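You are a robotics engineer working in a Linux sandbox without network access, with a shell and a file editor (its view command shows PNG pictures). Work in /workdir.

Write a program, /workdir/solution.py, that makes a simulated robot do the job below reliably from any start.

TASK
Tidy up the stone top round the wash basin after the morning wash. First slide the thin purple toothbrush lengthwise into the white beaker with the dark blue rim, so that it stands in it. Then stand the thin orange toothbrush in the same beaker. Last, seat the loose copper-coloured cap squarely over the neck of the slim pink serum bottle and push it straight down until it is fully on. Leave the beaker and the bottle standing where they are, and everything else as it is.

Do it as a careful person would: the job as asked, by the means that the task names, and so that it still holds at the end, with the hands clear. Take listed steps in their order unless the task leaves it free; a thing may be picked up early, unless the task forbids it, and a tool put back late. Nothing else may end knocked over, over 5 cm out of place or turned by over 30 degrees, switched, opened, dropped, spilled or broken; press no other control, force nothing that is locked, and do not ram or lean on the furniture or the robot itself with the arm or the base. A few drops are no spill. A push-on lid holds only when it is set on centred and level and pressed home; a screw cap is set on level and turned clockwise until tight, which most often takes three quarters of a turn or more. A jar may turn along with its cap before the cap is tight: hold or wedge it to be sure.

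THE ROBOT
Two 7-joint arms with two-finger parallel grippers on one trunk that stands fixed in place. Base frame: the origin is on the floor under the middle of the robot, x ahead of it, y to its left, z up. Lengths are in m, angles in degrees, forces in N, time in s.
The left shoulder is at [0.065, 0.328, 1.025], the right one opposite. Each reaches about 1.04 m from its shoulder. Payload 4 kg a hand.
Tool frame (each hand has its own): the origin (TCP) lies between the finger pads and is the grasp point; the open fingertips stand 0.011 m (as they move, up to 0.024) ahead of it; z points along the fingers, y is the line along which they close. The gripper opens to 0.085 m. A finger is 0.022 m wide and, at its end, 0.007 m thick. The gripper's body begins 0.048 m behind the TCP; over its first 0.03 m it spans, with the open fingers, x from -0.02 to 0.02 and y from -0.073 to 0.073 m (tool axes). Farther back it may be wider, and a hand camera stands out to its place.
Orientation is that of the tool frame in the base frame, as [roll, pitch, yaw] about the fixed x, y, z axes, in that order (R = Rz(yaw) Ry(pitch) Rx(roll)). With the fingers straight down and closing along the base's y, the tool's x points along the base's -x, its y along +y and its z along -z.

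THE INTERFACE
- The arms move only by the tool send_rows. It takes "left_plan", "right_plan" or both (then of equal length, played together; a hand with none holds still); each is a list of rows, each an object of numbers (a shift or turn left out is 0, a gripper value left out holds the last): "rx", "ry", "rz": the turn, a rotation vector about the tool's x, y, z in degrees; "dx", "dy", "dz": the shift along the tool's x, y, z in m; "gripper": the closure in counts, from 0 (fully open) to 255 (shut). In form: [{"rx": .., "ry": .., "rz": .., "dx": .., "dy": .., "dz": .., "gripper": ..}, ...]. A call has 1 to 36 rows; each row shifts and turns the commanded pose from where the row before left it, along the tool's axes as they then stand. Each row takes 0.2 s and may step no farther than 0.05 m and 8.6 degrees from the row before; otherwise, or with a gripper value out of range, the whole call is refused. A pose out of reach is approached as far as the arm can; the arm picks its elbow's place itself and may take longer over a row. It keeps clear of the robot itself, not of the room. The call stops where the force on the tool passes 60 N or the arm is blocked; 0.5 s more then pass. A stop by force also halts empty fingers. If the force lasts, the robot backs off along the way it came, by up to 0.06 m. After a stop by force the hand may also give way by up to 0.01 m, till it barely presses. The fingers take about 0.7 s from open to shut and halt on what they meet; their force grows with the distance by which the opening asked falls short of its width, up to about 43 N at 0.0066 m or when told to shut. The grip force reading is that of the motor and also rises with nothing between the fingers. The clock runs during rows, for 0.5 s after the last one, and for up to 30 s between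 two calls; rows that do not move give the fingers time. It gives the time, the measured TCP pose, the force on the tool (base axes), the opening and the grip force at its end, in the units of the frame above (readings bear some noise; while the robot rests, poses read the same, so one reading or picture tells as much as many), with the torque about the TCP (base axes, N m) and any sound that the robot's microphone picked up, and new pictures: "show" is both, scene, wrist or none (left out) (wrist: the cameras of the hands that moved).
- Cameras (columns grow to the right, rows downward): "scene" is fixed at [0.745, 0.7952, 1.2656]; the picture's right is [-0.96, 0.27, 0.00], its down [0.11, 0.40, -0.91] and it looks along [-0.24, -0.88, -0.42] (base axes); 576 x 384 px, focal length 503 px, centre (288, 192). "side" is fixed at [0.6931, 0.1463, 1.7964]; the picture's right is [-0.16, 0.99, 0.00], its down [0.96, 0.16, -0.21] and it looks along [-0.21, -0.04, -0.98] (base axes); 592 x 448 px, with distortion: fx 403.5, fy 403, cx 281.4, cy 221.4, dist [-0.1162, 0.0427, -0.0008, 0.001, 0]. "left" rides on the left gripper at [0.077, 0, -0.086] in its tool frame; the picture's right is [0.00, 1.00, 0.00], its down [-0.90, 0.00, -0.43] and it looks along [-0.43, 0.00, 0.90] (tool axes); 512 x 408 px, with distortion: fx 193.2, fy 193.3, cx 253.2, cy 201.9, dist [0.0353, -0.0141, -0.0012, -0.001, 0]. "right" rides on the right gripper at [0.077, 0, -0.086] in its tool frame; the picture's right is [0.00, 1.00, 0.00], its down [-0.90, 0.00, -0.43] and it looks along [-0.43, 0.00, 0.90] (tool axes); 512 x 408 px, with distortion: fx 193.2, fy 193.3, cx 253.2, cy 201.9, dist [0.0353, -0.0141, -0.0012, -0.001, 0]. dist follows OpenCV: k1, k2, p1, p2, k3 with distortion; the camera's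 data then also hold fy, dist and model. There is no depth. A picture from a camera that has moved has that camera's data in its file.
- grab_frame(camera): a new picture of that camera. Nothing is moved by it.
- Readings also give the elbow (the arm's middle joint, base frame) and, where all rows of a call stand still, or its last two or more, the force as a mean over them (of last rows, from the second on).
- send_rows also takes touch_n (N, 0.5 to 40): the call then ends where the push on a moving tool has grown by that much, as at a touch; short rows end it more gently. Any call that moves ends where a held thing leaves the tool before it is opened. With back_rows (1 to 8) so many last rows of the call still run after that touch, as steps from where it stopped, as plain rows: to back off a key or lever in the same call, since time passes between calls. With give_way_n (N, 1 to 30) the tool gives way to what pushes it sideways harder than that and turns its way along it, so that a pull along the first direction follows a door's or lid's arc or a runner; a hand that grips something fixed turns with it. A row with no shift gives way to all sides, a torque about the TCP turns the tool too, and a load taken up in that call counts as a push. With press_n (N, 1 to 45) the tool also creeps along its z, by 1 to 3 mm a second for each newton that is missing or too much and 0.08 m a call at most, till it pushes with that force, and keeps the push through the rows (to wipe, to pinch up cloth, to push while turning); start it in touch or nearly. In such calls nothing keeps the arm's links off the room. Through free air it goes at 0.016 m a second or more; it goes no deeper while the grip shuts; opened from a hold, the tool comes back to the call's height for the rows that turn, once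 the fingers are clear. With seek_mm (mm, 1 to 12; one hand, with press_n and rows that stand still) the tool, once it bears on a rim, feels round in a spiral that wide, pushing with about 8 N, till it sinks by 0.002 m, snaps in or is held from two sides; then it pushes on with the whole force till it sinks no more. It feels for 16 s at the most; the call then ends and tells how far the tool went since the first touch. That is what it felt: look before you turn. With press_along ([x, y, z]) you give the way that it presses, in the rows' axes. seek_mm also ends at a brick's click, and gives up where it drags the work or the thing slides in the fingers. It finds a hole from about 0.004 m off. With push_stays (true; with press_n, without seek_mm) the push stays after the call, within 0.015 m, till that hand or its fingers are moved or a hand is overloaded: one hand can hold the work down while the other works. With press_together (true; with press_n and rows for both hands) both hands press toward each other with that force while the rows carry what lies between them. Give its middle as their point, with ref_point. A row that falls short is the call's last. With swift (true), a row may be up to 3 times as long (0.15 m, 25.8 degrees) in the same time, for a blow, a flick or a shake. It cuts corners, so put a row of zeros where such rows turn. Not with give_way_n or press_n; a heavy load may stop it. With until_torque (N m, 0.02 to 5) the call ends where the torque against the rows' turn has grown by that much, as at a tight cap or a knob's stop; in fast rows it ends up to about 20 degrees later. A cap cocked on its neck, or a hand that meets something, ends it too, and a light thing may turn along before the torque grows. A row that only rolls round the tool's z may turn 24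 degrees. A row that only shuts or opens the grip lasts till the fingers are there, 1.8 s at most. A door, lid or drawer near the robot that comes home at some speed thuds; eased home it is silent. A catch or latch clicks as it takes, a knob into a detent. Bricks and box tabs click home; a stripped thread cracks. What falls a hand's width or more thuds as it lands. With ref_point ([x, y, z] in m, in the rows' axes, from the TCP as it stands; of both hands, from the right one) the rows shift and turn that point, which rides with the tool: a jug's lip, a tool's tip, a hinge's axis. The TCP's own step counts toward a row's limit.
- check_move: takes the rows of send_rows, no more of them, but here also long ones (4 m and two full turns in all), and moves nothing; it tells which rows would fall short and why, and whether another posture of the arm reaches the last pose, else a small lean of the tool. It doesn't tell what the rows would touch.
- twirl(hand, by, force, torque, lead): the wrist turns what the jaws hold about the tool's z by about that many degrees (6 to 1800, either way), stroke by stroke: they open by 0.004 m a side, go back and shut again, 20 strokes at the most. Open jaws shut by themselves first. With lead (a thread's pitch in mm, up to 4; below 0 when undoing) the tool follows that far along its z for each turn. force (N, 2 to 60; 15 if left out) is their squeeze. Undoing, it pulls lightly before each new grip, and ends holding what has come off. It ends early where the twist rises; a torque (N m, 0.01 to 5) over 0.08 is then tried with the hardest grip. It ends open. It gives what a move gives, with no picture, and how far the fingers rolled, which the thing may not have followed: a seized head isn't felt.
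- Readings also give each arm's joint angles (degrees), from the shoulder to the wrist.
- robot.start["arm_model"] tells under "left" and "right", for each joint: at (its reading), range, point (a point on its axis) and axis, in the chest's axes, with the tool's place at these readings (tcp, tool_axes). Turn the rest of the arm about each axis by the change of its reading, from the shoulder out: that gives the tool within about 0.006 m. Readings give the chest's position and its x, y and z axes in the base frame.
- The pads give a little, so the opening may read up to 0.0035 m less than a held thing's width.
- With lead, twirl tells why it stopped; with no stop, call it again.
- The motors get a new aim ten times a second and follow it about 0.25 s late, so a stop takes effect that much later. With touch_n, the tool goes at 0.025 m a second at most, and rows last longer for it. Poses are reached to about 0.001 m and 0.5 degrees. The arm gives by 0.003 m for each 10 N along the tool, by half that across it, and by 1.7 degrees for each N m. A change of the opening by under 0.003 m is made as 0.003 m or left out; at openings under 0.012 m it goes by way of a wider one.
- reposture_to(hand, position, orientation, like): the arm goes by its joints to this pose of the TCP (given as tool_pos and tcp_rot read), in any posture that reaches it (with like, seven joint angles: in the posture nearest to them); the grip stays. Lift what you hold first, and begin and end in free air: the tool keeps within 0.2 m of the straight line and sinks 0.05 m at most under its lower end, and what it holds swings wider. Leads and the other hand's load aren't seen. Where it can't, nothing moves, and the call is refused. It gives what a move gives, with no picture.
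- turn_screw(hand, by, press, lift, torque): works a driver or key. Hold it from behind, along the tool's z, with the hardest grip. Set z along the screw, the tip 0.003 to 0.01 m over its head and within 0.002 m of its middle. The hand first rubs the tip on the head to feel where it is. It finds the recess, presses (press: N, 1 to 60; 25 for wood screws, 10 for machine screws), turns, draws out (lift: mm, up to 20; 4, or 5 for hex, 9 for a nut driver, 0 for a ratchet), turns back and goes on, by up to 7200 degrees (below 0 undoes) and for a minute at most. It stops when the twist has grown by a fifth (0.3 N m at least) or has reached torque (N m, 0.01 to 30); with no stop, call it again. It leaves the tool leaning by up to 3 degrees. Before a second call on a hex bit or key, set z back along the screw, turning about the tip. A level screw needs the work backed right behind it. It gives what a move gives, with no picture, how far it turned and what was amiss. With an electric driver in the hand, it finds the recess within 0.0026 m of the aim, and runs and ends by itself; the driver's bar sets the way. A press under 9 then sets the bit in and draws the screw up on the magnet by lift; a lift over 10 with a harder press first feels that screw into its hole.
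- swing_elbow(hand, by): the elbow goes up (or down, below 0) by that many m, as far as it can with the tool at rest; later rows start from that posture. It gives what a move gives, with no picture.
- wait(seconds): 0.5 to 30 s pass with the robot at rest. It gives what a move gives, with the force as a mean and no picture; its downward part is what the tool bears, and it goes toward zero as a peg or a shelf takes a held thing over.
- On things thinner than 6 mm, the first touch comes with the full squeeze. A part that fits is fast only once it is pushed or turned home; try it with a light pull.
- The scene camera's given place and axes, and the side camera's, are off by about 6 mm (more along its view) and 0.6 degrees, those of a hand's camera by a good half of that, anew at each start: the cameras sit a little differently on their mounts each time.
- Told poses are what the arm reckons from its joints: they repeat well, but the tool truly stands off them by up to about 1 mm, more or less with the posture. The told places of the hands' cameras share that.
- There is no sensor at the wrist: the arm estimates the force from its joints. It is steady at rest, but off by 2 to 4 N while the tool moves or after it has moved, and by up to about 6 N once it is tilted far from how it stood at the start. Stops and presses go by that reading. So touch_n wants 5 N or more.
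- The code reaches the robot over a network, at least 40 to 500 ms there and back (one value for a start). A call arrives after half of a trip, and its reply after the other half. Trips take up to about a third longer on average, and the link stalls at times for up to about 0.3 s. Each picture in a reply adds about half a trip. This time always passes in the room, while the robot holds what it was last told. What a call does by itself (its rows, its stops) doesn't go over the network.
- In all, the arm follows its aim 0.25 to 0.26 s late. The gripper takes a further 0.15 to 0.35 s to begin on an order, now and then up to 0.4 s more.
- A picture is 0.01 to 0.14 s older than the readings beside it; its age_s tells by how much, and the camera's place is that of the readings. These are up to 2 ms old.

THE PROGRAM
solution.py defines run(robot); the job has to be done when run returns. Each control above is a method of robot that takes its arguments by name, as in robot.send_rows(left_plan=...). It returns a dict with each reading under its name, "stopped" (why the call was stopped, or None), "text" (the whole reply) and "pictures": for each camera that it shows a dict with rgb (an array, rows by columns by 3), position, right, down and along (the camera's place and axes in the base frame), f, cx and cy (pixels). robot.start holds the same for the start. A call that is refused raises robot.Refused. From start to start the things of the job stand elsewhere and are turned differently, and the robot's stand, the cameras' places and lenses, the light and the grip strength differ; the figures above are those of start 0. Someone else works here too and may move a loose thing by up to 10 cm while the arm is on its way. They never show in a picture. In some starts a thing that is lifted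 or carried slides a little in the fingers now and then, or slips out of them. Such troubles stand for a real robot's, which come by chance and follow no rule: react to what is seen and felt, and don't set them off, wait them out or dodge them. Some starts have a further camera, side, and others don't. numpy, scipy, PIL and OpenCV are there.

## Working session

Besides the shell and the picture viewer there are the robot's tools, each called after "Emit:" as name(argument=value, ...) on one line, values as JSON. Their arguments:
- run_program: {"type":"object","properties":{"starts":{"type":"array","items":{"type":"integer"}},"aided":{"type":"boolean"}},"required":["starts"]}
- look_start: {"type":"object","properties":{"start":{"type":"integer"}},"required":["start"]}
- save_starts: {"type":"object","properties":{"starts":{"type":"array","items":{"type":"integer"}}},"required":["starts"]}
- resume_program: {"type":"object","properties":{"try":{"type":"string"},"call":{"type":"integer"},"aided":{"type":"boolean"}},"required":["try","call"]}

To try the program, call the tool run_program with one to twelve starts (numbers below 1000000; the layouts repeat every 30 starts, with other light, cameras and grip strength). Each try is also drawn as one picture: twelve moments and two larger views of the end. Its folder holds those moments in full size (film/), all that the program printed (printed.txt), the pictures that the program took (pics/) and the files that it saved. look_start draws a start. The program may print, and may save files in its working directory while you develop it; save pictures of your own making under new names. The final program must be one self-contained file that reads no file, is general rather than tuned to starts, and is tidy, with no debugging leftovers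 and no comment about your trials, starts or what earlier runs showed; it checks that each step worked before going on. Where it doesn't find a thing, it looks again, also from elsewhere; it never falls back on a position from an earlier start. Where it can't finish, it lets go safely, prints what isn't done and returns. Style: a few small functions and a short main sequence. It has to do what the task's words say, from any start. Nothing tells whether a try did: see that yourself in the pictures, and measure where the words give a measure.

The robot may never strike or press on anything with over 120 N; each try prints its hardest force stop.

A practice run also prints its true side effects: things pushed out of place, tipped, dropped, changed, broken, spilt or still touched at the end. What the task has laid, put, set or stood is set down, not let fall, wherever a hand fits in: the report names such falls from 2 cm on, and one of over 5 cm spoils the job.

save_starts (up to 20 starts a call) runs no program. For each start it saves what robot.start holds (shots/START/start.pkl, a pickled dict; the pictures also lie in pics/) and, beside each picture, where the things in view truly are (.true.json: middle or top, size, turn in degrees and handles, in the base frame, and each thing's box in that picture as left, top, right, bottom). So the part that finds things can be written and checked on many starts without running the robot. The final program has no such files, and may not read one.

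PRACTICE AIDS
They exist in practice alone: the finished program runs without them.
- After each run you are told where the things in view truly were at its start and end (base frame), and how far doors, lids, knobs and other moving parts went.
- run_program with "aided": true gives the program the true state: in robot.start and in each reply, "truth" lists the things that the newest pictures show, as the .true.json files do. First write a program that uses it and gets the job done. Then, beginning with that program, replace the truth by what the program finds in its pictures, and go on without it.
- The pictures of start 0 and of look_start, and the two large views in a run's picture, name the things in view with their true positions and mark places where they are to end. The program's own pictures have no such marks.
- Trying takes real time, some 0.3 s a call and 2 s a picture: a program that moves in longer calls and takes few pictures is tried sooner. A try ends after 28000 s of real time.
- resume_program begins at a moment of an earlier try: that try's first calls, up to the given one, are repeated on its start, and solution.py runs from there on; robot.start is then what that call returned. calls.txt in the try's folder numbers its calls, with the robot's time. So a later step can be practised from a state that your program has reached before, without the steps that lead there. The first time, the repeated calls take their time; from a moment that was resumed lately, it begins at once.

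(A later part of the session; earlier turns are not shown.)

View /workdir/runs/009_start0/film.png

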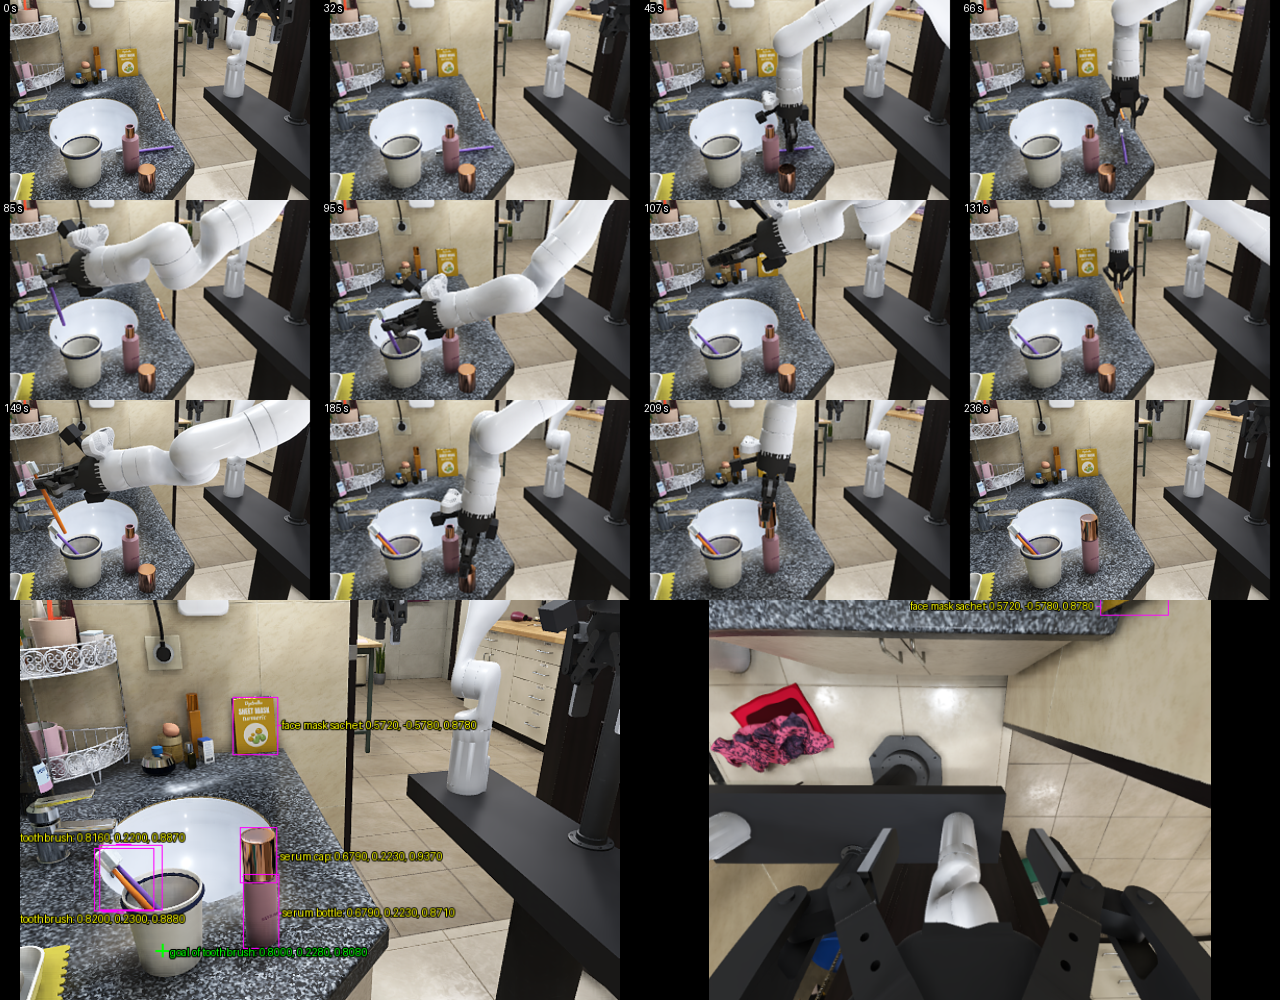

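```bash
cd /workdir && cut -c1-170 runs/009_start0/trace.txt; echo; grep -v '^  #' runs/009_start1/trace.txt
```

```text
  #1 1.6 send_ l [0.3693, 0.2746, 1.1661] F[-0.1, -0.1, 0.0] op0.0851 q[113, -23, 71, 85, 22, 101, 140]  
  #2 9.5 repos l [0.3003, 0.3301, 1.1334] F[-0.6, 1.7, -1.3] op0.0851 q[1, -10, 1, 99, 0, 90, 0]  
  #3 10.8 send_ l [0.3001, 0.3298, 1.1308] F[-1.2, 1.4, -0.5] op0.0851 q[1, -10, 1, 99, 0, 90, 0]  
  #4 18.6 send_ r [0.4831, -0.1981, 1.1342] F[0.8, 0.3, -2.2] op0.0851 q[45, -3, 14, 103, 26, 53, -48]  
  #6 22.4 send_ r [0.5109, 0.1004, 1.1335] F[0.3, 0.5, -1.9] op0.0851 q[63, 29, 9, 60, 26, 73, -65]  
LOCATE beaker 6 True [0.799 0.225 0.804] [-1.7 -1.5]
LOCATE bottle 6 True [0.68  0.222 0.804] [ 2.3 -0.3]
LOCATE cap 6 True [0.65  0.3   0.804] [-0.9  0.3]
LOCATE purple 6 True [0.618 0.152 0.81 ] [-6.5  0.4]
LOCATE orange 6 True [ 0.509 -0.111  0.81 ] [-0.4 -0.4]
COST 3.5 left
  #8 32.0 send_ r [0.3005, -0.3303, 1.1319] F[-0.2, 0.4, -0.2] op0.0851 q[38, -13, 28, 100, 6, 90, -10]  
  #9 33.0 swing r [0.3006, -0.3301, 1.1318] F[-0.2, 0.4, -0.2] op0.0851 q[38, -13, 28, 100, 6, 90, -10]  
  #10 34.7 send_ l [0.3001, 0.3298, 1.1308] F[-1.6, 1.6, -1.0] op0.038 q[1, -10, 1, 99, 0, 90, 0]  
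  #11 39.2 send_ l [0.6027, 0.1522, 0.8981] F[-2.0, 1.1, -1.2] op0.038 q[15, 42, -4, 71, 2, 65, -17]  
LOCATE purple 1 True [0.625 0.153 0.81 ] [0.5 1.4]
  #13 41.0 send_ l [0.6101, 0.1533, 0.864] F[-1.5, 1.7, -0.4] op0.038 q[15, 45, -5, 72, 4, 62, -18]  
  #14 43.5 send_ l [0.6104, 0.1543, 0.8292] F[-2.5, 1.5, -0.5] op0.038 q[15, 48, -4, 74, 4, 58, -18]  
LOCATE purple 1 True [0.625 0.153 0.81 ] [0.5 1.3]
  #16 45.4 send_ l [0.6104, 0.1544, 0.8292] F[-3.0, 1.5, 0.0] op0.0099 q[15, 48, -4, 74, 4, 57, -18]  
PICKED purple left relay
OFFSET 0.2
  #18 47.4 send_ l [0.6104, 0.1545, 0.899] F[-1.6, -0.3, -1.6] op0.0099 q[15, 43, -5, 69, 4, 67, -17]  
  #19 52.7 send_ l [0.5665, 0.1592, 0.8982] F[-1.2, 2.3, -1.1] op0.0099 q[2, 41, -28, 79, 20, 63, 66]  
  #20 54.7 swing l [0.5665, 0.1593, 0.8984] F[-1.0, 1.2, -1.5] op0.0099 q[19, 37, 1, 80, -1, 61, 82]  
  #21 56.1 send_ l [0.5668, 0.1592, 0.8568] F[-2.0, 2.5, -0.2] op0.0099 q[19, 40, 1, 83, -1, 55, 82]  
  #22 59.1 send_ l [0.5675, 0.1582, 0.8339] F[-2.5, 2.0, 0.8] op0.0099 q[18, 42, 0, 84, -1, 52, 82] stopped in row 10 (left hand): the force on the tool changed by as muc
  #23 60.5 send_ l [0.5671, 0.1583, 0.8335] F[-1.9, 1.6, 1.2] op0.0099 q[18, 42, 0, 84, -1, 52, 82] stopped in row 2 (left hand): the force on the tool changed by as much
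  #24 61.8 send_ l [0.5671, 0.1582, 0.8334] F[-1.0, 1.0, 0.4] op0.0347 q[19, 42, 1, 84, 0, 52, 82]  
  #25 63.5 send_ l [0.5668, 0.1588, 0.9031] F[-1.8, 1.8, -0.9] op0.0347 q[19, 37, 0, 80, 0, 62, 81]  
COST 0.8 left
  #26 65.6 send_ l [0.5669, 0.1588, 0.9031] F[-1.8, 1.7, -0.9] op0.038 q[19, 37, 0, 80, 0, 62, 81]  
  #27 67.3 send_ l [0.5564, 0.1009, 0.8989] F[-1.3, 1.3, 0.0] op0.038 q[24, 39, 0, 77, 0, 63, 75]  
LOCATE purple 1 True [0.565 0.146 0.81 ] [-1.3  2.7]
  #29 69.2 send_ l [0.5568, 0.1021, 0.8634] F[-1.7, 1.9, -1.3] op0.038 q[24, 41, 0, 80, 0, 58, 75]  
  #30 71.7 send_ l [0.5572, 0.1026, 0.8278] F[-2.0, 1.3, -0.7] op0.038 q[25, 44, 1, 82, -1, 53, 76]  
LOCATE purple 1 True [0.566 0.148 0.81 ] [0.4 4.7]
  #32 73.5 send_ l [0.5574, 0.1021, 0.8284] F[-2.2, 0.9, -1.6] op0.0099 q[25, 44, 1, 82, -1, 53, 76]  
PICKED purple left None
OFFSET 1.4
  #34 75.5 send_ l [0.5573, 0.1023, 0.8985] F[-1.6, 1.6, -0.9] op0.0099 q[25, 39, 1, 77, 0, 63, 75]  
  #35 80.1 send_ l [0.7185, 0.2368, 1.0527] F[-1.8, 0.8, -0.5] op0.0099 q[19, 36, 24, 59, -17, 67, 10]  
LOCATE beaker 1 True [0.802 0.23  0.804] [0.8 3.3]
COST 0.6 
  #37 83.7 send_ l [0.8422, 0.2136, 1.0881] F[-2.9, 3.4, -1.1] op0.0099 q[-25, 50, -33, 71, -71, 34, 108]  
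  #38 85.2 swing l [0.8422, 0.2134, 1.0877] F[-2.2, 3.0, -0.5] op0.0099 q[-20, 48, -20, 72, -81, 41, 110]  
TURN -8.5 tail-true [-1.8  1.3  2.7]
COST 0.5 
  #40 87.3 send_ l [0.8459, 0.2237, 1.0891] F[-0.8, 2.0, -1.0] op0.0099 q[-13, 40, -15, 77, -80, 25, 99]  
TURN 2.25 tail-true [-0.5 -0.4  3.3]
  #42 89.2 send_ l [0.8416, 0.2246, 1.0746] F[-2.1, 2.7, -0.2] op0.0099 q[-15, 41, -19, 81, -92, 24, 113]  
  #43 94.5 send_ l [0.8128, 0.2321, 0.9673] F[-1.0, 2.8, 0.2] op0.0099 q[-15, 47, -15, 93, -121, 32, 147]  
  #44 98.8 send_ l [0.8067, 0.2332, 0.943] F[-2.7, 2.0, -0.3] op0.0099 q[-14, 49, -13, 95, -125, 36, 152] stopped in row 18 (left hand): the force on the tool changed by 
  #45 100.7 send_ l [0.8068, 0.2337, 0.9429] F[-0.7, 1.9, -0.3] op0.0099 q[-14, 49, -13, 94, -124, 36, 151] stopped in row 6 (left hand): the force on the tool changed by
  #46 102.2 send_ l [0.8068, 0.2336, 0.9428] F[-0.6, 2.0, -1.3] op0.0376 q[-14, 49, -13, 94, -124, 36, 151]  
  #47 104.4 send_ l [0.7693, 0.2562, 0.9427] F[-2.2, 2.1, 0.0] op0.0376 q[-17, 46, -11, 102, -124, 41, 153]  
  #48 107.1 send_ l [0.7688, 0.2569, 1.1338] F[-1.0, 3.1, -1.6] op0.0376 q[-20, 28, -17, 91, -88, 30, 107]  
  #49 113.3 repos l [0.7211, 0.241, 1.1339] F[-2.1, 0.6, -0.5] op0.0376 q[7, 37, 0, 40, 0, 82, 0]  
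  #50 115.3 send_ l [0.7214, 0.2408, 1.0545] F[-1.8, 1.4, -0.8] op0.0376 q[7, 36, 0, 57, 0, 66, 0]  
LOCATE beaker 1 True [0.801 0.23  0.804] [0.1 3.3]
STANDING purple (array([-0.033,  0.009,  0.008]), array([ 0.54, -0.16,  0.83])) -16.0 [0.808, 0.965]
COST 0.9 left
  #52 117.9 send_ l [0.7214, 0.2408, 1.0544] F[-1.9, 1.5, -0.8] op0.0376 q[7, 36, 0, 57, 0, 66, 0]  
  #53 123.0 send_ l [0.5063, -0.156, 0.8971] F[-2.6, 1.1, -0.6] op0.0376 q[41, 57, -18, 43, 15, 81, 41]  
LOCATE orange 1 True [ 0.511 -0.109  0.81 ] [2.4 1.6]
  #55 124.9 send_ l [0.5056, -0.1531, 0.864] F[-1.0, 2.1, -0.9] op0.0376 q[40, 58, -18, 46, 16, 76, 42]  
  #56 127.4 send_ l [0.5067, -0.1531, 0.8291] F[-1.4, 1.5, -0.6] op0.0376 q[40, 60, -18, 50, 16, 71, 41]  
LOCATE orange 1 True [ 0.511 -0.107  0.81 ] [2.4 3.6]
CHANGE orange [ 0.003 -0.001  0.   ] yaw -96.0 -97.0 tilt 0 t 127.4 129.2 pick_up:orange
  #58 129.2 send_ l [0.5067, -0.1531, 0.8289] F[-1.4, 1.6, -0.7] op0.0099 q[40, 60, -18, 50, 16, 71, 41]  
PICKED orange left None
OFFSET 0.9
  #60 131.2 send_ l [0.5064, -0.1526, 0.8989] F[-1.6, 1.2, -1.4] op0.0099 q[41, 56, -18, 44, 15, 80, 42]  
  #61 136.1 send_ l [0.7221, 0.2398, 1.0529] F[-2.0, 0.9, -0.2] op0.0099 q[7, 36, 0, 57, 0, 66, 0]  
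LOCATE beaker 1 True [0.801 0.23  0.804] [0.3 2.8]
STANDING purple (array([-0.003,  0.001,  0.008]), array([ 0.3 , -0.1 ,  0.95])) -16.0 [0.808, 0.965]
COST 0.7 
  #63 139.2 send_ l [0.722, 0.2399, 1.1342] F[-2.1, 1.1, -0.6] op0.0099 q[7, 37, 0, 40, 0, 81, 0]  
  #65 143.2 send_ l [0.8465, 0.2593, 1.0863] F[-2.1, 2.8, -1.5] op0.0099 q[-41, 62, -70, 82, -22, -1, 73]  
  #66 148.6 swing l [0.8465, 0.2592, 1.086] F[-1.5, 3.8, -1.6] op0.0099 q[-32, 49, -44, 82, 78, -18, -45]  
TURN -3.0 tail-true [-1.6  1.2  3.3]
  #68 150.6 send_ l [0.8431, 0.2598, 1.0732] F[-2.2, 2.9, 0.8] op0.0099 q[-32, 49, -44, 82, 85, -16, -51]  
  #69 155.8 send_ l [0.8137, 0.2601, 0.966] F[-1.8, 3.1, -1.5] op0.0099 q[-30, 54, -34, 93, 57, -29, -20]  
  #70 160.2 send_ l [0.8062, 0.2594, 0.9407] F[-1.1, 2.9, 0.3] op0.0099 q[-29, 56, -32, 95, 54, -33, -15] stopped in row 18 (left hand): the force on the tool changed by 
  #71 162.0 send_ l [0.8066, 0.2592, 0.9405] F[-1.7, 2.4, -0.9] op0.0099 q[-29, 56, -32, 94, 54, -33, -16] stopped in row 5 (left hand): the force on the tool changed by 
CHANGE purple [-0.001 -0.003  0.   ] yaw -16.0 -19.0 tilt 55 t 162.0 163.5 stand_brush:orange
  #72 163.5 send_ l [0.8066, 0.2592, 0.9405] F[-1.9, 2.4, -1.6] op0.0376 q[-29, 56, -32, 94, 54, -32, -16]  
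  #73 165.8 send_ l [0.7683, 0.2828, 0.9404] F[-2.5, 1.8, -0.8] op0.0376 q[-33, 54, -32, 101, 55, -36, -14]  
  #74 168.5 send_ l [0.7684, 0.2826, 1.134] F[-1.8, 2.9, -1.0] op0.0376 q[-42, 37, -46, 92, 92, -20, -63]  
  #75 175.6 repos l [0.7203, 0.2412, 1.1338] F[-0.6, 1.1, -0.2] op0.0376 q[7, 36, 0, 41, 0, 81, 0]  
  #76 177.5 send_ l [0.7204, 0.2402, 1.0547] F[-2.4, 1.6, -1.2] op0.0376 q[7, 36, 0, 57, 0, 66, 0]  
LOCATE beaker 1 True [0.801 0.231 0.804] [1.1 2.9]
STANDING purple (array([-0.029,  0.007,  0.008]), array([ 0.49, -0.17,  0.86])) -19.0 [0.808, 0.965]
STANDING orange (array([-0.02 ,  0.017,  0.008]), array([ 0.45, -0.17,  0.88])) -19.0 [0.808, 0.967]
COST 0.0 left
  #78 180.9 send_ l [0.7207, 0.2402, 1.0536] F[-1.5, 1.9, -0.3] op0.0647 q[7, 36, 0, 57, 0, 66, 0]  
  #79 183.6 send_ l [0.6496, 0.3001, 0.9179] F[-1.7, 1.8, -0.8] op0.0647 q[-1, 37, -4, 78, 0, 54, 17]  
LOCATE cap 1 True [0.651 0.302 0.804] [0.4 2.4]
  #81 185.4 send_ l [0.6516, 0.3025, 0.8819] F[-1.6, 1.4, -0.2] op0.0647 q[-1, 40, -4, 80, 0, 50, 18]  
  #82 187.9 send_ l [0.6514, 0.3024, 0.847] F[-1.4, 1.8, 0.1] op0.0647 q[-1, 42, -4, 82, 0, 45, 18]  
LOCATE cap 1 True [0.65  0.3   0.804] [-1.4 -0.1]
  #84 190.2 send_ l [0.6513, 0.3024, 0.8472] F[-1.8, 2.1, 0.1] op0.0436 q[-1, 42, -4, 82, 0, 45, 18]  
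PICKED cap left 10
  #85 191.9 send_ l [0.6513, 0.3025, 0.9169] F[-1.1, 0.4, -1.4] op0.0436 q[-2, 38, -5, 77, 0, 54, 18]  
COST 0.0 
  #86 194.6 send_ l [0.6184, 0.2323, 1.0023] F[-2.6, 1.7, -0.7] op0.0432 q[8, 29, -2, 75, 1, 64, 0]  
LOCATE bottle 1 True [0.679 0.224 0.804] [0.9 2. ]
SIGHT err [ 2.9 -1.8] tilt 10 1
  #88 197.8 send_ l [0.6811, 0.2211, 0.9892] F[-2.1, 0.7, -0.6] op0.0432 q[8, 39, -1, 61, 1, 69, 0]  
  #89 200.1 send_ l [0.6816, 0.221, 0.9822] F[-1.9, 1.2, 0.1] op0.0432 q[8, 39, -1, 61, 1, 68, 0] stopped in row 8 (left hand): the force on the tool changed by as much a
  #90 201.6 send_ l [0.6815, 0.2211, 0.9822] F[-2.9, 0.7, 0.4] op0.0432 q[8, 39, -1, 61, 1, 68, 0] stopped in row 4 (left hand): the force on the tool changed by as much 
  #91 203.1 send_ l [0.6835, 0.2196, 0.9888] F[-1.4, 2.1, -0.6] op0.0432 q[9, 40, -1, 59, 1, 70, 0]  
  #92 205.5 send_ l [0.6841, 0.2196, 0.9821] F[-1.2, 1.1, 0.4] op0.0432 q[9, 40, -1, 60, 1, 69, 0] stopped in row 8 (left hand): the force on the tool changed by as much 
  #93 207.1 send_ l [0.6838, 0.2198, 0.9822] F[-1.1, 1.0, 1.0] op0.0432 q[8, 40, -1, 60, 1, 69, 0] stopped in row 5 (left hand): the force on the tool changed by as much 
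  #94 208.6 send_ l [0.6837, 0.223, 0.9887] F[-1.7, 2.1, -0.8] op0.0432 q[8, 39, -1, 60, 1, 69, 0]  
  #95 210.8 send_ l [0.6834, 0.2232, 0.9822] F[-1.4, 0.9, 0.4] op0.0432 q[8, 40, -1, 61, 1, 68, 0] stopped in row 8 (left hand): the force on the tool changed by as much 
  #96 212.3 send_ l [0.6834, 0.2232, 0.9822] F[-1.6, 1.2, 0.3] op0.0432 q[8, 40, -1, 61, 1, 68, 0] stopped in row 4 (left hand): the force on the tool changed by as much 
  #97 213.8 send_ l [0.6807, 0.2231, 0.989] F[-0.9, 0.8, 0.7] op0.0432 q[9, 39, -1, 60, 1, 70, 0]  
  #98 218.7 send_ l [0.6799, 0.2232, 0.9536] F[-2.7, 1.6, 6.7] op0.0432 q[8, 40, -1, 65, 1, 64, 0]  
  #99 220.8 send_ l [0.6801, 0.2233, 0.9533] F[-5.8, 2.0, 15.4] op0.0432 q[8, 40, -1, 66, 1, 63, 0]  
  #100 222.8 send_ l [0.6804, 0.2232, 0.9526] F[-8.4, 3.3, 25.2] op0.0432 q[8, 40, -1, 66, 1, 62, 0]  snap
  #101 224.9 send_ l [0.68, 0.2233, 0.9524] F[-2.4, 1.6, 5.1] op0.0432 q[8, 40, -1, 65, 1, 63, 0]  
  #102 226.8 send_ l [0.6797, 0.2237, 0.9525] F[-0.8, 1.4, -0.6] op0.0653 q[8, 40, -1, 65, 1, 63, 0]  
  #103 229.1 send_ l [0.6809, 0.2198, 1.0077] F[-1.9, 0.8, -2.1] op0.0653 q[9, 39, -1, 58, 1, 72, 0]  
  #104 231.4 send_ l [0.6115, 0.2363, 1.1151] F[-1.7, 1.3, -1.2] op0.0653 q[7, 23, -2, 66, 0, 75, 0]  
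LOCATE cap 1 True [0.682 0.227 0.909] [2.6 3.7]
  #106 235.5 send_ l [0.3005, 0.3297, 1.1285] F[-1.1, 0.7, -1.5] op0.0653 q[1, -10, 1, 100, 0, 89, 0]  

LOCATE beaker 6 True [0.788 0.283 0.804] [ 0.2 -2.7]
LOCATE bottle 6 True [0.76  0.134 0.804] [2.5 9.4]
LOCATE cap 6 True [0.669 0.249 0.804] [ 1.6 -0.9]
LOCATE purple 6 True [ 0.541 -0.002  0.81 ] [ 1.2 11.6]
LOCATE orange 6 True [ 0.596 -0.367  0.81 ] [-1.5 14.6]
COST 0.3 left
LOCATE purple 1 True [ 0.538 -0.012  0.81 ] [-1.9  2.5]
CHANGE purple [0.035 0.06  0.   ] yaw -58.0 -59.0 tilt 0 t 38.7 40.3 pick_up:purple
LOCATE purple 1 False  
LOCATE purple 1 True [0.579 0.042 0.81 ] [ 3.5 -3.8]
COST 0.3 left
LOCATE purple 1 True [0.573 0.049 0.81 ] [-1.8  2.6]
LOCATE purple 1 True [0.573 0.049 0.81 ] [-1.9  3.5]
PICKED purple left None
OFFSET -0.9
LOCATE beaker 1 True [0.784 0.287 0.804] [-3.5  1.1]
COST 0.0 
TURN 0.0 tail-true [-2.4  0.7  3.5]
LOCATE beaker 1 True [0.784 0.287 0.804] [-4.4  1.4]
STANDING purple (array([-0.019, -0.005,  0.008]), array([0.43, 0.06, 0.9 ])) 9.0 [0.808, 0.966]
COST 3.0 right
LOCATE orange 1 True [ 0.586 -0.382  0.81 ] [-10.6  -0.4]
LOCATE orange 1 True [ 0.586 -0.38   0.81 ] [-10.6   1.6]
CHANGE orange [-0.009 -0.001  0.   ] yaw -84.0 -84.0 tilt 0 t 112.9 114.5 pick_up:orange
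PICKED orange right relay
OFFSET -9.5
COST 0.7 left
LOCATE orange 1 True [ 0.562 -0.113  0.81 ] [-1.7 -2.7]
LOCATE orange 1 True [ 0.562 -0.113  0.81 ] [-1.5 -2.7]
PICKED orange left None
OFFSET -1.4
LOCATE beaker 1 True [0.784 0.287 0.804] [-4.3  0.9]
STANDING purple (array([-0.02 , -0.006,  0.008]), array([0.44, 0.07, 0.9 ])) 9.0 [0.808, 0.966]
COST 0.2 
TURN -0.5 tail-true [-1.6  0.8  2.9]
LOCATE beaker 1 True [0.784 0.287 0.804] [-3.5  0.3]
STANDING orange (array([-0.027,  0.011,  0.008]), array([0.47, 0.03, 0.88])) 5.0 [0.808, 0.97]
STANDING purple (array([0.034, 0.007, 0.008]), array([-0.25, -0.08,  0.97])) 7.0 [0.808, 0.965]
COST 0.1 left
LOCATE cap 1 True [0.664 0.25  0.804] [-2.7  0.1]
LOCATE cap 1 True [0.665 0.249 0.804] [-1.8 -1.1]
PICKED cap left 20
COST 0.1 
LOCATE bottle 1 True [0.755 0.126 0.804] [-2.9  0.9]
SIGHT err [-2.   1.4] tilt 20 0
LOCATE cap 1 True [0.754 0.127 0.909] [-3.7  1.9]
```

Emit:
run_program(starts=[2,4,5,6,7,8,9,10,11,12,13,14], aided=true)

```text
start 2: the program ran to its end; ended at 228 s after 101 calls; force stops 0; side effects: none; picture: runs/010_start2/film.png
truly, at the start (base frame, m): toothbrush middle [0.452, 0.435, 0.812], turned -47.0 degrees; white beaker top [0.493, 0.784, 0.808], turned 165.0 degrees; toothbrush middle [0.561, 0.274, 0.812], turned 133.0 degrees; serum bottle middle [0.417, 0.607, 0.871], turned -23.0 degrees; serum cap middle [0.368, 0.678, 0.831], turned -45.0 degrees; toothbrush beaker middle [0.493, 0.784, 0.857], turned 165.0 degrees
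truly, at the end (base frame, m): toothbrush middle [0.508, 0.797, 0.885], turned 39.0 degrees; white beaker top [0.493, 0.785, 0.808], turned 164.0 degrees; toothbrush middle [0.498, 0.802, 0.89], turned 35.0 degrees; serum bottle middle [0.416, 0.607, 0.871], turned -23.0 degrees; serum cap middle [0.416, 0.607, 0.937], turned -5.0 degrees
truly, parts that move: basin tap lever turns from 0 (shut) to 25 (open) degrees: -0 at the start, -0 to -0 on the way, -0 at the end; vanity left door turns from 0 (shut) to 100 (open) degrees: 0 at the start, 0 to 0 on the way, 0 at the end; switch box cover turns from 0 (shut) to 120 (open) degrees: -0 at the start, -0 to -0 on the way, -0 at the end
purple: it slipped out of the fingers
Done.

start 4: the program ran to its end; ended at 199 s after 82 calls; force stops 0; side effects: none; picture: runs/010_start4/film.png
truly, at the start (base frame, m): toothbrush middle [0.535, 0.054, 0.812], turned 83.0 degrees; white beaker top [0.848, 0.203, 0.808], turned 121.0 degrees; toothbrush middle [0.621, -0.503, 0.812], turned -98.0 degrees; serum bottle middle [0.708, 0.234, 0.871], turned 72.0 degrees; serum cap middle [0.69, 0.17, 0.831], turned -90.0 degrees; toothbrush beaker middle [0.848, 0.203, 0.857], turned 121.0 degrees
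truly, at the end (base frame, m): toothbrush middle [0.866, 0.21, 0.887], turned -3.0 degrees; white beaker top [0.848, 0.203, 0.808], turned 121.0 degrees; toothbrush middle [0.838, 0.223, 0.889], turned 77.0 degrees; serum bottle middle [0.708, 0.233, 0.871], turned 72.0 degrees
truly, parts that move: vanity left door turns from 0 (shut) to 100 (open) degrees: 0 at the start, 0 to 0 on the way, 0 at the end; basin tap lever turns from 0 (shut) to 25 (open) degrees: -0 at the start, -0 to -0 on the way, -0 at the end
Done.

start 5: the program ran to its end; ended at 186 s after 88 calls; force stops 0; side effects: none; picture: runs/010_start5/film.png
truly, at the start (base frame, m): toothbrush middle [0.363, 0.437, 0.812], turned 124.0 degrees; white beaker top [0.47, 0.732, 0.808], turned -48.0 degrees; toothbrush middle [0.711, 0.077, 0.812], turned -49.0 degrees; serum bottle middle [0.505, 0.564, 0.871], turned -103.0 degrees; serum cap middle [0.423, 0.623, 0.831], turned -45.0 degrees; toothbrush beaker middle [0.47, 0.732, 0.857], turned -48.0 degrees
truly, at the end (base frame, m): toothbrush middle [0.486, 0.741, 0.887], turned 19.0 degrees; white beaker top [0.47, 0.732, 0.808], turned -49.0 degrees; toothbrush middle [0.489, 0.73, 0.888], turned 20.0 degrees; serum bottle middle [0.505, 0.566, 0.871], turned -103.0 degrees; serum cap middle [0.505, 0.566, 0.937], turned -46.0 degrees
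truly, parts that move: vanity left door turns from 0 (shut) to 100 (open) degrees: 0 at the start, 0 to 0 on the way, 0 at the end; basin tap lever turns from 0 (shut) to 25 (open) degrees: -0 at the start, -0 to -0 on the way, -0 at the end; shampoo pump slides from 0 (shut) to 14 (open) mm: -0 at the start, -0 to -0 on the way, -0 at the end
Done.

start 6: the program ran to its end; ended at 211 s after 85 calls; force stops 0; side effects: none; picture: runs/010_start6/film.png
truly, at the start (base frame, m): toothbrush middle [0.563, 0.057, 0.812], turned 60.0 degrees; white beaker top [0.871, 0.114, 0.808], turned 86.0 degrees; toothbrush middle [0.593, -0.414, 0.812], turned -23.0 degrees; serum bottle middle [0.668, 0.259, 0.871], turned -32.0 degrees; serum cap middle [0.69, 0.171, 0.831], turned -90.0 degrees
truly, at the end (base frame, m): toothbrush middle [0.89, 0.123, 0.885], turned 18.0 degrees; white beaker top [0.872, 0.114, 0.808], turned 86.0 degrees; toothbrush middle [0.849, 0.096, 0.889], turned -96.0 degrees; serum bottle middle [0.667, 0.259, 0.871], turned -31.0 degrees; serum cap middle [0.667, 0.259, 0.937], turned -149.0 degrees
truly, parts that move: vanity left door turns from 0 (shut) to 100 (open) degrees: 0 at the start, 0 to 0 on the way, 0 at the end; basin tap lever turns from 0 (shut) to 25 (open) degrees: -0 at the start, -0 to -0 on the way, -0 at the end
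Done.

start 7: the program ran to its end; ended at 225 s after 106 calls; force stops 0; side effects: orange toothbrush was dropped, not set down; picture: runs/010_start7/film.png
truly, at the start (base frame, m): toothbrush middle [0.571, -0.052, 0.812], turned -104.0 degrees; white beaker top [0.858, 0.201, 0.808], turned -167.0 degrees; toothbrush middle [0.518, -0.348, 0.812], turned -79.0 degrees; serum bottle middle [0.863, 0.044, 0.871], turned 161.0 degrees; serum cap middle [0.666, 0.2, 0.831], turned -90.0 degrees
truly, at the end (base frame, m): toothbrush middle [0.876, 0.204, 0.886], turned 10.0 degrees; white beaker top [0.858, 0.201, 0.808], turned -166.0 degrees; toothbrush middle [0.773, -0.209, 0.657], turned 70.0 degrees; serum bottle middle [0.863, 0.044, 0.871], turned 161.0 degrees
truly, parts that move: basin tap lever turns from 0 (shut) to 25 (open) degrees: -0 at the start, -0 to -0 on the way, -0 at the end; vanity left door turns from 0 (shut) to 100 (open) degrees: 0 at the start, 0 to 0 on the way, 0 at the end
orange: it slipped out of the fingers
orange: not found: orange
orange: not found: orange
orange: not found: orange
orange: not found: orange
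orange: not found: orange
Not done: orange, cap

start 8: the program ran to its end; ended at 227 s after 91 calls; force stops 0; side effects: none; picture: runs/010_start8/film.png
truly, at the start (base frame, m): toothbrush middle [0.533, -0.122, 0.812], turned -104.0 degrees; white beaker top [0.791, 0.161, 0.808], turned -164.0 degrees; toothbrush middle [0.623, -0.351, 0.812], turned -8.0 degrees; serum bottle middle [0.717, 0.35, 0.871], turned 141.0 degrees; serum cap middle [0.69, 0.252, 0.831], turned -90.0 degrees
truly, at the end (base frame, m): toothbrush middle [0.809, 0.168, 0.887], turned 3.0 degrees; white beaker top [0.791, 0.161, 0.808], turned -163.0 degrees; toothbrush middle [0.808, 0.157, 0.887], turned 2.0 degrees; serum bottle middle [0.719, 0.351, 0.871], turned 141.0 degrees; face mask sachet middle [0.572, -0.578, 0.878], turned 180.0 degrees
truly, parts that move: switch box cover turns from 0 (shut) to 120 (open) degrees: -0 at the start, -0 to -0 on the way, -0 at the end; vanity left door turns from 0 (shut) to 100 (open) degrees: 0 at the start, 0 to 0 on the way, 0 at the end; vanity right door turns from 0 (shut) to 84 (open) degrees: 0 at the start, 0 to 0 on the way, 0 at the end; basin tap lever turns from 0 (shut) to 25 (open) degrees: -0 at the start, -0 to -0 on the way, -0 at the end
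Done.

start 9: the program ran to its end; ended at 186 s after 76 calls; force stops 0; side effects: none; picture: runs/010_start9/film.png
truly, at the start (base frame, m): toothbrush middle [0.401, 0.433, 0.812], turned 171.0 degrees; white beaker top [0.523, 0.665, 0.808], turned 50.0 degrees; toothbrush middle [0.69, 0.166, 0.812], turned 93.0 degrees; serum bottle middle [0.448, 0.56, 0.871], turned 66.0 degrees; toothbrush beaker middle [0.523, 0.665, 0.857], turned 50.0 degrees; serum cap middle [0.42, 0.626, 0.831], turned -45.0 degrees; soap bar middle [0.677, 0.854, 0.824], turned -45.0 degrees; soap dish middle [0.677, 0.854, 0.825], turned -45.0 degrees
truly, at the end (base frame, m): toothbrush middle [0.533, 0.683, 0.888], turned 40.0 degrees; white beaker top [0.524, 0.665, 0.808], turned 50.0 degrees; toothbrush middle [0.545, 0.665, 0.888], turned 26.0 degrees; serum bottle middle [0.449, 0.561, 0.871], turned 66.0 degrees; serum cap middle [0.449, 0.561, 0.937], turned 5.0 degrees
truly, parts that move: vanity left door turns from 0 (shut) to 100 (open) degrees: 0 at the start, 0 to 0 on the way, 0 at the end; basin tap lever turns from 0 (shut) to 25 (open) degrees: -0 at the start, -0 to -0 on the way, -0 at the end
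Done.

start 10: the program ran to its end; ended at 256 s after 124 calls; force stops 0; side effects: none; picture: runs/010_start10/film.png
truly, at the start (base frame, m): toothbrush middle [0.529, 0.13, 0.812], turned 69.0 degrees; white beaker top [0.891, 0.134, 0.808], turned -83.0 degrees; toothbrush middle [0.558, -0.222, 0.812], turned 81.0 degrees; serum bottle middle [0.715, 0.188, 0.871], turned 101.0 degrees; serum cap middle [0.69, 0.29, 0.831], turned -90.0 degrees
truly, at the end (base frame, m): toothbrush middle [0.904, 0.12, 0.887], turned -49.0 degrees; white beaker top [0.891, 0.133, 0.808], turned -82.0 degrees; toothbrush middle [0.887, 0.104, 0.887], turned -59.0 degrees; serum bottle middle [0.716, 0.187, 0.871], turned 100.0 degrees
truly, parts that move: vanity left door turns from 0 (shut) to 100 (open) degrees: 0 at the start, 0 to 0 on the way, 0 at the end; basin tap lever turns from 0 (shut) to 25 (open) degrees: -0 at the start, -0 to -0 on the way, -0 at the end
purple: it slipped out of the fingers
orange: it slipped out of the fingers
Done.

start 11: the program ran to its end; ended at 219 s after 91 calls; force stops 0; side effects: none; picture: runs/010_start11/film.png
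truly, at the start (base frame, m): toothbrush middle [0.517, -0.134, 0.812], turned 93.0 degrees; white beaker top [0.704, 0.259, 0.808], turned 3.0 degrees; toothbrush middle [0.591, -0.277, 0.812], turned -100.0 degrees; serum bottle middle [0.768, 0.1, 0.871], turned 66.0 degrees; serum cap middle [0.69, 0.168, 0.831], turned -90.0 degrees; toothbrush beaker middle [0.704, 0.259, 0.857], turned 3.0 degrees
truly, at the end (base frame, m): toothbrush middle [0.713, 0.275, 0.887], turned 63.0 degrees; white beaker top [0.704, 0.26, 0.808], turned 3.0 degrees; toothbrush middle [0.703, 0.279, 0.888], turned 63.0 degrees; serum bottle middle [0.768, 0.101, 0.871], turned 65.0 degrees
truly, parts that move: switch box cover turns from 0 (shut) to 120 (open) degrees: -0 at the start, -0 to -0 on the way, -0 at the end; vanity left door turns from 0 (shut) to 100 (open) degrees: 0 at the start, 0 to 0 on the way, 0 at the end; basin tap lever turns from 0 (shut) to 25 (open) degrees: -0 at the start, -0 to -0 on the way, -0 at the end
Done.

start 12: the program ran to its end; ended at 226 s after 91 calls; force stops 0; side effects: none; picture: runs/010_start12/film.png
truly, at the start (base frame, m): toothbrush middle [0.333, 0.518, 0.812], turned -81.0 degrees; white beaker top [0.501, 0.786, 0.808], turned 127.0 degrees; toothbrush middle [0.647, 0.237, 0.812], turned -34.0 degrees; serum bottle middle [0.425, 0.654, 0.871], turned -138.0 degrees; serum cap middle [0.368, 0.679, 0.831], turned -45.0 degrees; toothbrush beaker middle [0.501, 0.786, 0.857], turned 127.0 degrees; basin tap lever middle [0.828, 0.64, 0.9], turned to -0.0 degrees (shut 0.0, open 25.0); soap bar middle [0.625, 0.906, 0.824], turned -45.0 degrees; soap dish middle [0.625, 0.906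, 0.825], turned -45.0 degrees
truly, at the end (base frame, m): toothbrush middle [0.513, 0.792, 0.887], turned 37.0 degrees; white beaker top [0.496, 0.785, 0.808], turned 128.0 degrees; toothbrush middle [0.506, 0.801, 0.887], turned 38.0 degrees; serum bottle middle [0.423, 0.653, 0.871], turned -138.0 degrees; serum cap middle [0.423, 0.653, 0.937], turned -26.0 degrees
truly, parts that move: basin tap lever turns from 0 (shut) to 25 (open) degrees: -0 at the start, -0 to -0 on the way, -0 at the end; switch box cover turns from 0 (shut) to 120 (open) degrees: -0 at the start, -0 to -0 on the way, -0 at the end; vanity left door turns from 0 (shut) to 100 (open) degrees: 0 at the start, 0 to 0 on the way, 0 at the end
Done.

start 13: the program ran to its end; ended at 217 s after 87 calls; force stops 0; side effects: none; picture: runs/010_start13/film.png
truly, at the start (base frame, m): toothbrush middle [0.572, 0.091, 0.812], turned -165.0 degrees; white beaker top [0.82, 0.108, 0.808], turned -90.0 degrees; toothbrush middle [0.573, -0.526, 0.812], turned 49.0 degrees; serum bottle middle [0.821, 0.198, 0.871], turned 61.0 degrees
truly, at the end (base frame, m): toothbrush middle [0.841, 0.106, 0.887], turned -35.0 degrees; white beaker top [0.822, 0.11, 0.808], turned -90.0 degrees; toothbrush middle [0.798, 0.085, 0.893], turned -91.0 degrees; serum bottle middle [0.823, 0.197, 0.871], turned 62.0 degrees
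truly, parts that move: switch box cover turns from 0 (shut) to 120 (open) degrees: -0 at the start, -0 to -0 on the way, -0 at the end; vanity left door turns from 0 (shut) to 100 (open) degrees: 0 at the start, 0 to 0 on the way, 0 at the end; basin tap lever turns from 0 (shut) to 25 (open) degrees: -0 at the start, -0 to -0 on the way, -0 at the end
Done.

start 14: the program ran to its end; ended at 212 s after 88 calls; force stops 0; side effects: none; picture: runs/010_start14/film.png
truly, at the start (base frame, m): toothbrush middle [0.619, 0.133, 0.812], turned 89.0 degrees; white beaker top [0.787, 0.249, 0.808], turned -161.0 degrees; toothbrush middle [0.538, -0.208, 0.812], turned 63.0 degrees; serum bottle middle [0.81, 0.148, 0.871], turned 117.0 degrees; serum cap middle [0.69, 0.287, 0.831], turned -90.0 degrees; toothbrush beaker middle [0.787, 0.249, 0.857], turned -161.0 degrees
truly, at the end (base frame, m): toothbrush middle [0.803, 0.256, 0.887], turned 10.0 degrees; white beaker top [0.786, 0.248, 0.808], turned -160.0 degrees; toothbrush middle [0.804, 0.245, 0.887], turned 9.0 degrees; serum bottle middle [0.81, 0.148, 0.871], turned 117.0 degrees
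truly, parts that move: basin tap lever turns from 0 (shut) to 25 (open) degrees: -0 at the start, -0 to -0 on the way, -0 at the end
Done.
```

```bash
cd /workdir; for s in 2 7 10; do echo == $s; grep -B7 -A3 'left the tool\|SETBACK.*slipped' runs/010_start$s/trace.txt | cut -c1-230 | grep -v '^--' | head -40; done
```

```text
== 2
LOCATE purple 1 True [0.45  0.435 0.81 ] [-1.8  0.1]
  #9 29.9 send_ l [0.4801, 0.4032, 0.8639] F[0.2, 0.4, 0.5] op0.038 q[0, 28, 14, 106, -10, 46, 66]  
  #10 32.5 send_ l [0.4801, 0.4025, 0.8289] F[1.2, -0.4, 1.2] op0.038 q[0, 32, 15, 108, -12, 40, 68]  
LOCATE purple 1 True [0.449 0.436 0.81 ] [-2.8  1.1]
  #12 34.6 send_ l [0.4803, 0.4024, 0.829] F[1.0, -0.6, 1.3] op0.01 q[0, 32, 15, 108, -12, 40, 68]  
PICKED purple left None
OFFSET 1.2
  #14 36.6 send_ l [0.4801, 0.4028, 0.8984] F[0.7, -0.3, 1.1] op0.0 q[2, 25, 16, 103, -9, 51, 65] stopped in row 5 (left hand): the held thing left the tool; the commanded pose is now the measured one 
SETBACK stand_brush it slipped out of the fingers
  #15 40.8 send_ l [0.5227, 0.1914, 1.1338] F[-0.7, -0.2, -0.8] op0.0 q[61, 13, 30, 87, 27, 69, -74]  
  #16 41.9 swing l [0.5227, 0.1915, 1.1339] F[-0.8, -0.2, -0.9] op0.0 q[61, 12, 30, 87, 27, 69, -74]  
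  #18 46.1 send_ l [0.3474, 0.436, 1.1331] F[0.3, -1.3, 0.9] op0.0 q[59, -32, 27, 118, 47, 80, -74]  
== 7
  #39 112.4 send_ r [0.5286, -0.3915, 0.8651] F[-2.7, -3.1, 1.6] op0.0373 q[-2, 38, 22, 91, -30, 64, -42]  
  #40 115.0 send_ r [0.5282, -0.3914, 0.8306] F[-3.8, -2.7, 1.8] op0.0373 q[-2, 41, 21, 93, -31, 59, -39]  
LOCATE orange 1 True [ 0.518 -0.334  0.81 ] [ 0.2 13.7]
  #42 117.2 send_ r [0.5284, -0.3914, 0.8309] F[-4.0, -2.6, 2.2] op0.0101 q[-2, 41, 21, 93, -31, 59, -39]  
PICKED orange right None
OFFSET -2.3
  #44 119.6 send_ r [0.528, -0.391, 0.9009] F[-1.2, -2.2, 0.0] op0.0101 q[-1, 35, 23, 89, -28, 68, -44]  
  #45 122.3 send_ r [0.6098, -0.1978, 0.9428] F[-3.1, -1.1, 1.6] op0.0 q[11, 31, 11, 87, -29, 54, -24] stopped in row 9 (right hand): the held thing left the tool; the commanded pose is now the measured one 
SETBACK inspect_beaker it slipped out of the fingers
SETBACK stand_brush it slipped out of the fingers
  #46 125.6 send_ r [0.4744, -0.2483, 1.1341] F[-1.2, -1.0, 0.4] op0.0 q[35, -6, 8, 106, 27, 54, -49]  
  #48 130.0 send_ r [0.5328, 0.0463, 1.1338] F[-3.0, -3.4, 2.6] op0.0 q[52, 27, -2, 64, 33, 74, -70]  
  #50 132.8 send_ r [0.528, 0.0172, 1.135] F[-1.8, -1.9, 1.6] op0.0 q[35, 15, -10, 83, 23, 51, -36]  
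== 10
LOCATE purple 1 True [0.528 0.127 0.81 ] [-1.3 -3.4]
  #12 37.6 send_ l [0.5437, 0.1678, 0.8639] F[0.4, 1.7, -0.3] op0.0381 q[19, 37, 1, 89, 0, 53, -87]  
  #13 39.9 send_ l [0.5421, 0.1678, 0.8282] F[0.8, 0.9, -1.3] op0.0381 q[19, 40, 1, 90, -1, 49, -87]  
LOCATE purple 1 True [0.528 0.127 0.81 ] [-1.3 -3.4]
  #15 41.8 send_ l [0.5422, 0.1678, 0.8287] F[0.6, 1.0, -1.4] op0.01 q[19, 40, 1, 90, -1, 49, -87]  
PICKED purple left None
OFFSET -1.9
  #17 43.1 send_ l [0.5424, 0.1678, 0.898] F[-0.7, 1.8, -1.4] op0.0 q[19, 34, 1, 86, -1, 59, -87] stopped in row 4 (left hand): the held thing left the tool; the commanded pose is now the measured one 
SETBACK stand_brush it slipped out of the fingers
  #18 47.1 send_ l [0.3, 0.3305, 1.1302] F[0.1, 0.5, 0.7] op0.0 q[1, -10, 1, 100, 0, 90, 0]  
  #19 49.9 send_ r [0.4806, -0.2313, 1.1339] F[-1.3, -0.2, -0.9] op0.0852 q[21, -4, -5, 104, 24, 52, -46]  
  #21 53.5 send_ r [0.5293, 0.0643, 1.1335] F[0.1, -1.3, -0.5] op0.0852 q[47, 29, -14, 62, 40, 77, -73]  
LOCATE orange 1 True [ 0.557 -0.222  0.81 ] [-0.8  0.3]
  #60 126.9 send_ r [0.5642, -0.1783, 0.8638] F[0.1, 0.1, 0.4] op0.0381 q[15, 39, -2, 84, 2, 55, 62]  
  #61 129.3 send_ r [0.5646, -0.1786, 0.8283] F[-0.2, 0.2, 0.2] op0.0381 q[15, 42, -1, 86, 0, 50, 63]  
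LOCATE orange 1 True [ 0.556 -0.222  0.81 ] [-1.7  0.3]
  #63 130.9 send_ r [0.5646, -0.1786, 0.8284] F[-0.3, 0.1, 0.3] op0.01 q[15, 42, -1, 86, 0, 50, 63]  
PICKED orange right None
OFFSET -1.0
  #65 132.2 send_ r [0.5646, -0.1791, 0.8988] F[0.0, 0.0, -1.4] op0.0 q[15, 36, -1, 82, 1, 60, 63] stopped in row 5 (right hand): the held thing left the tool; the commanded pose is now the measured one 
SETBACK stand_brush it slipped out of the fingers
  #66 136.6 send_ r [0.4805, -0.2318, 1.1338] F[0.1, 0.1, 0.1] op0.0 q[39, -5, 10, 105, 26, 53, -48]  
  #68 140.4 send_ r [0.5306, 0.0644, 1.1333] F[0.1, -0.9, -0.5] op0.0 q[56, 28, 3, 62, 30, 74, -68]  
  #70 142.8 send_ r [0.5245, 0.0347, 1.1344] F[-1.1, -0.3, -1.5] op0.0 q[40, 15, -6, 81, 20, 52, -33]  
```

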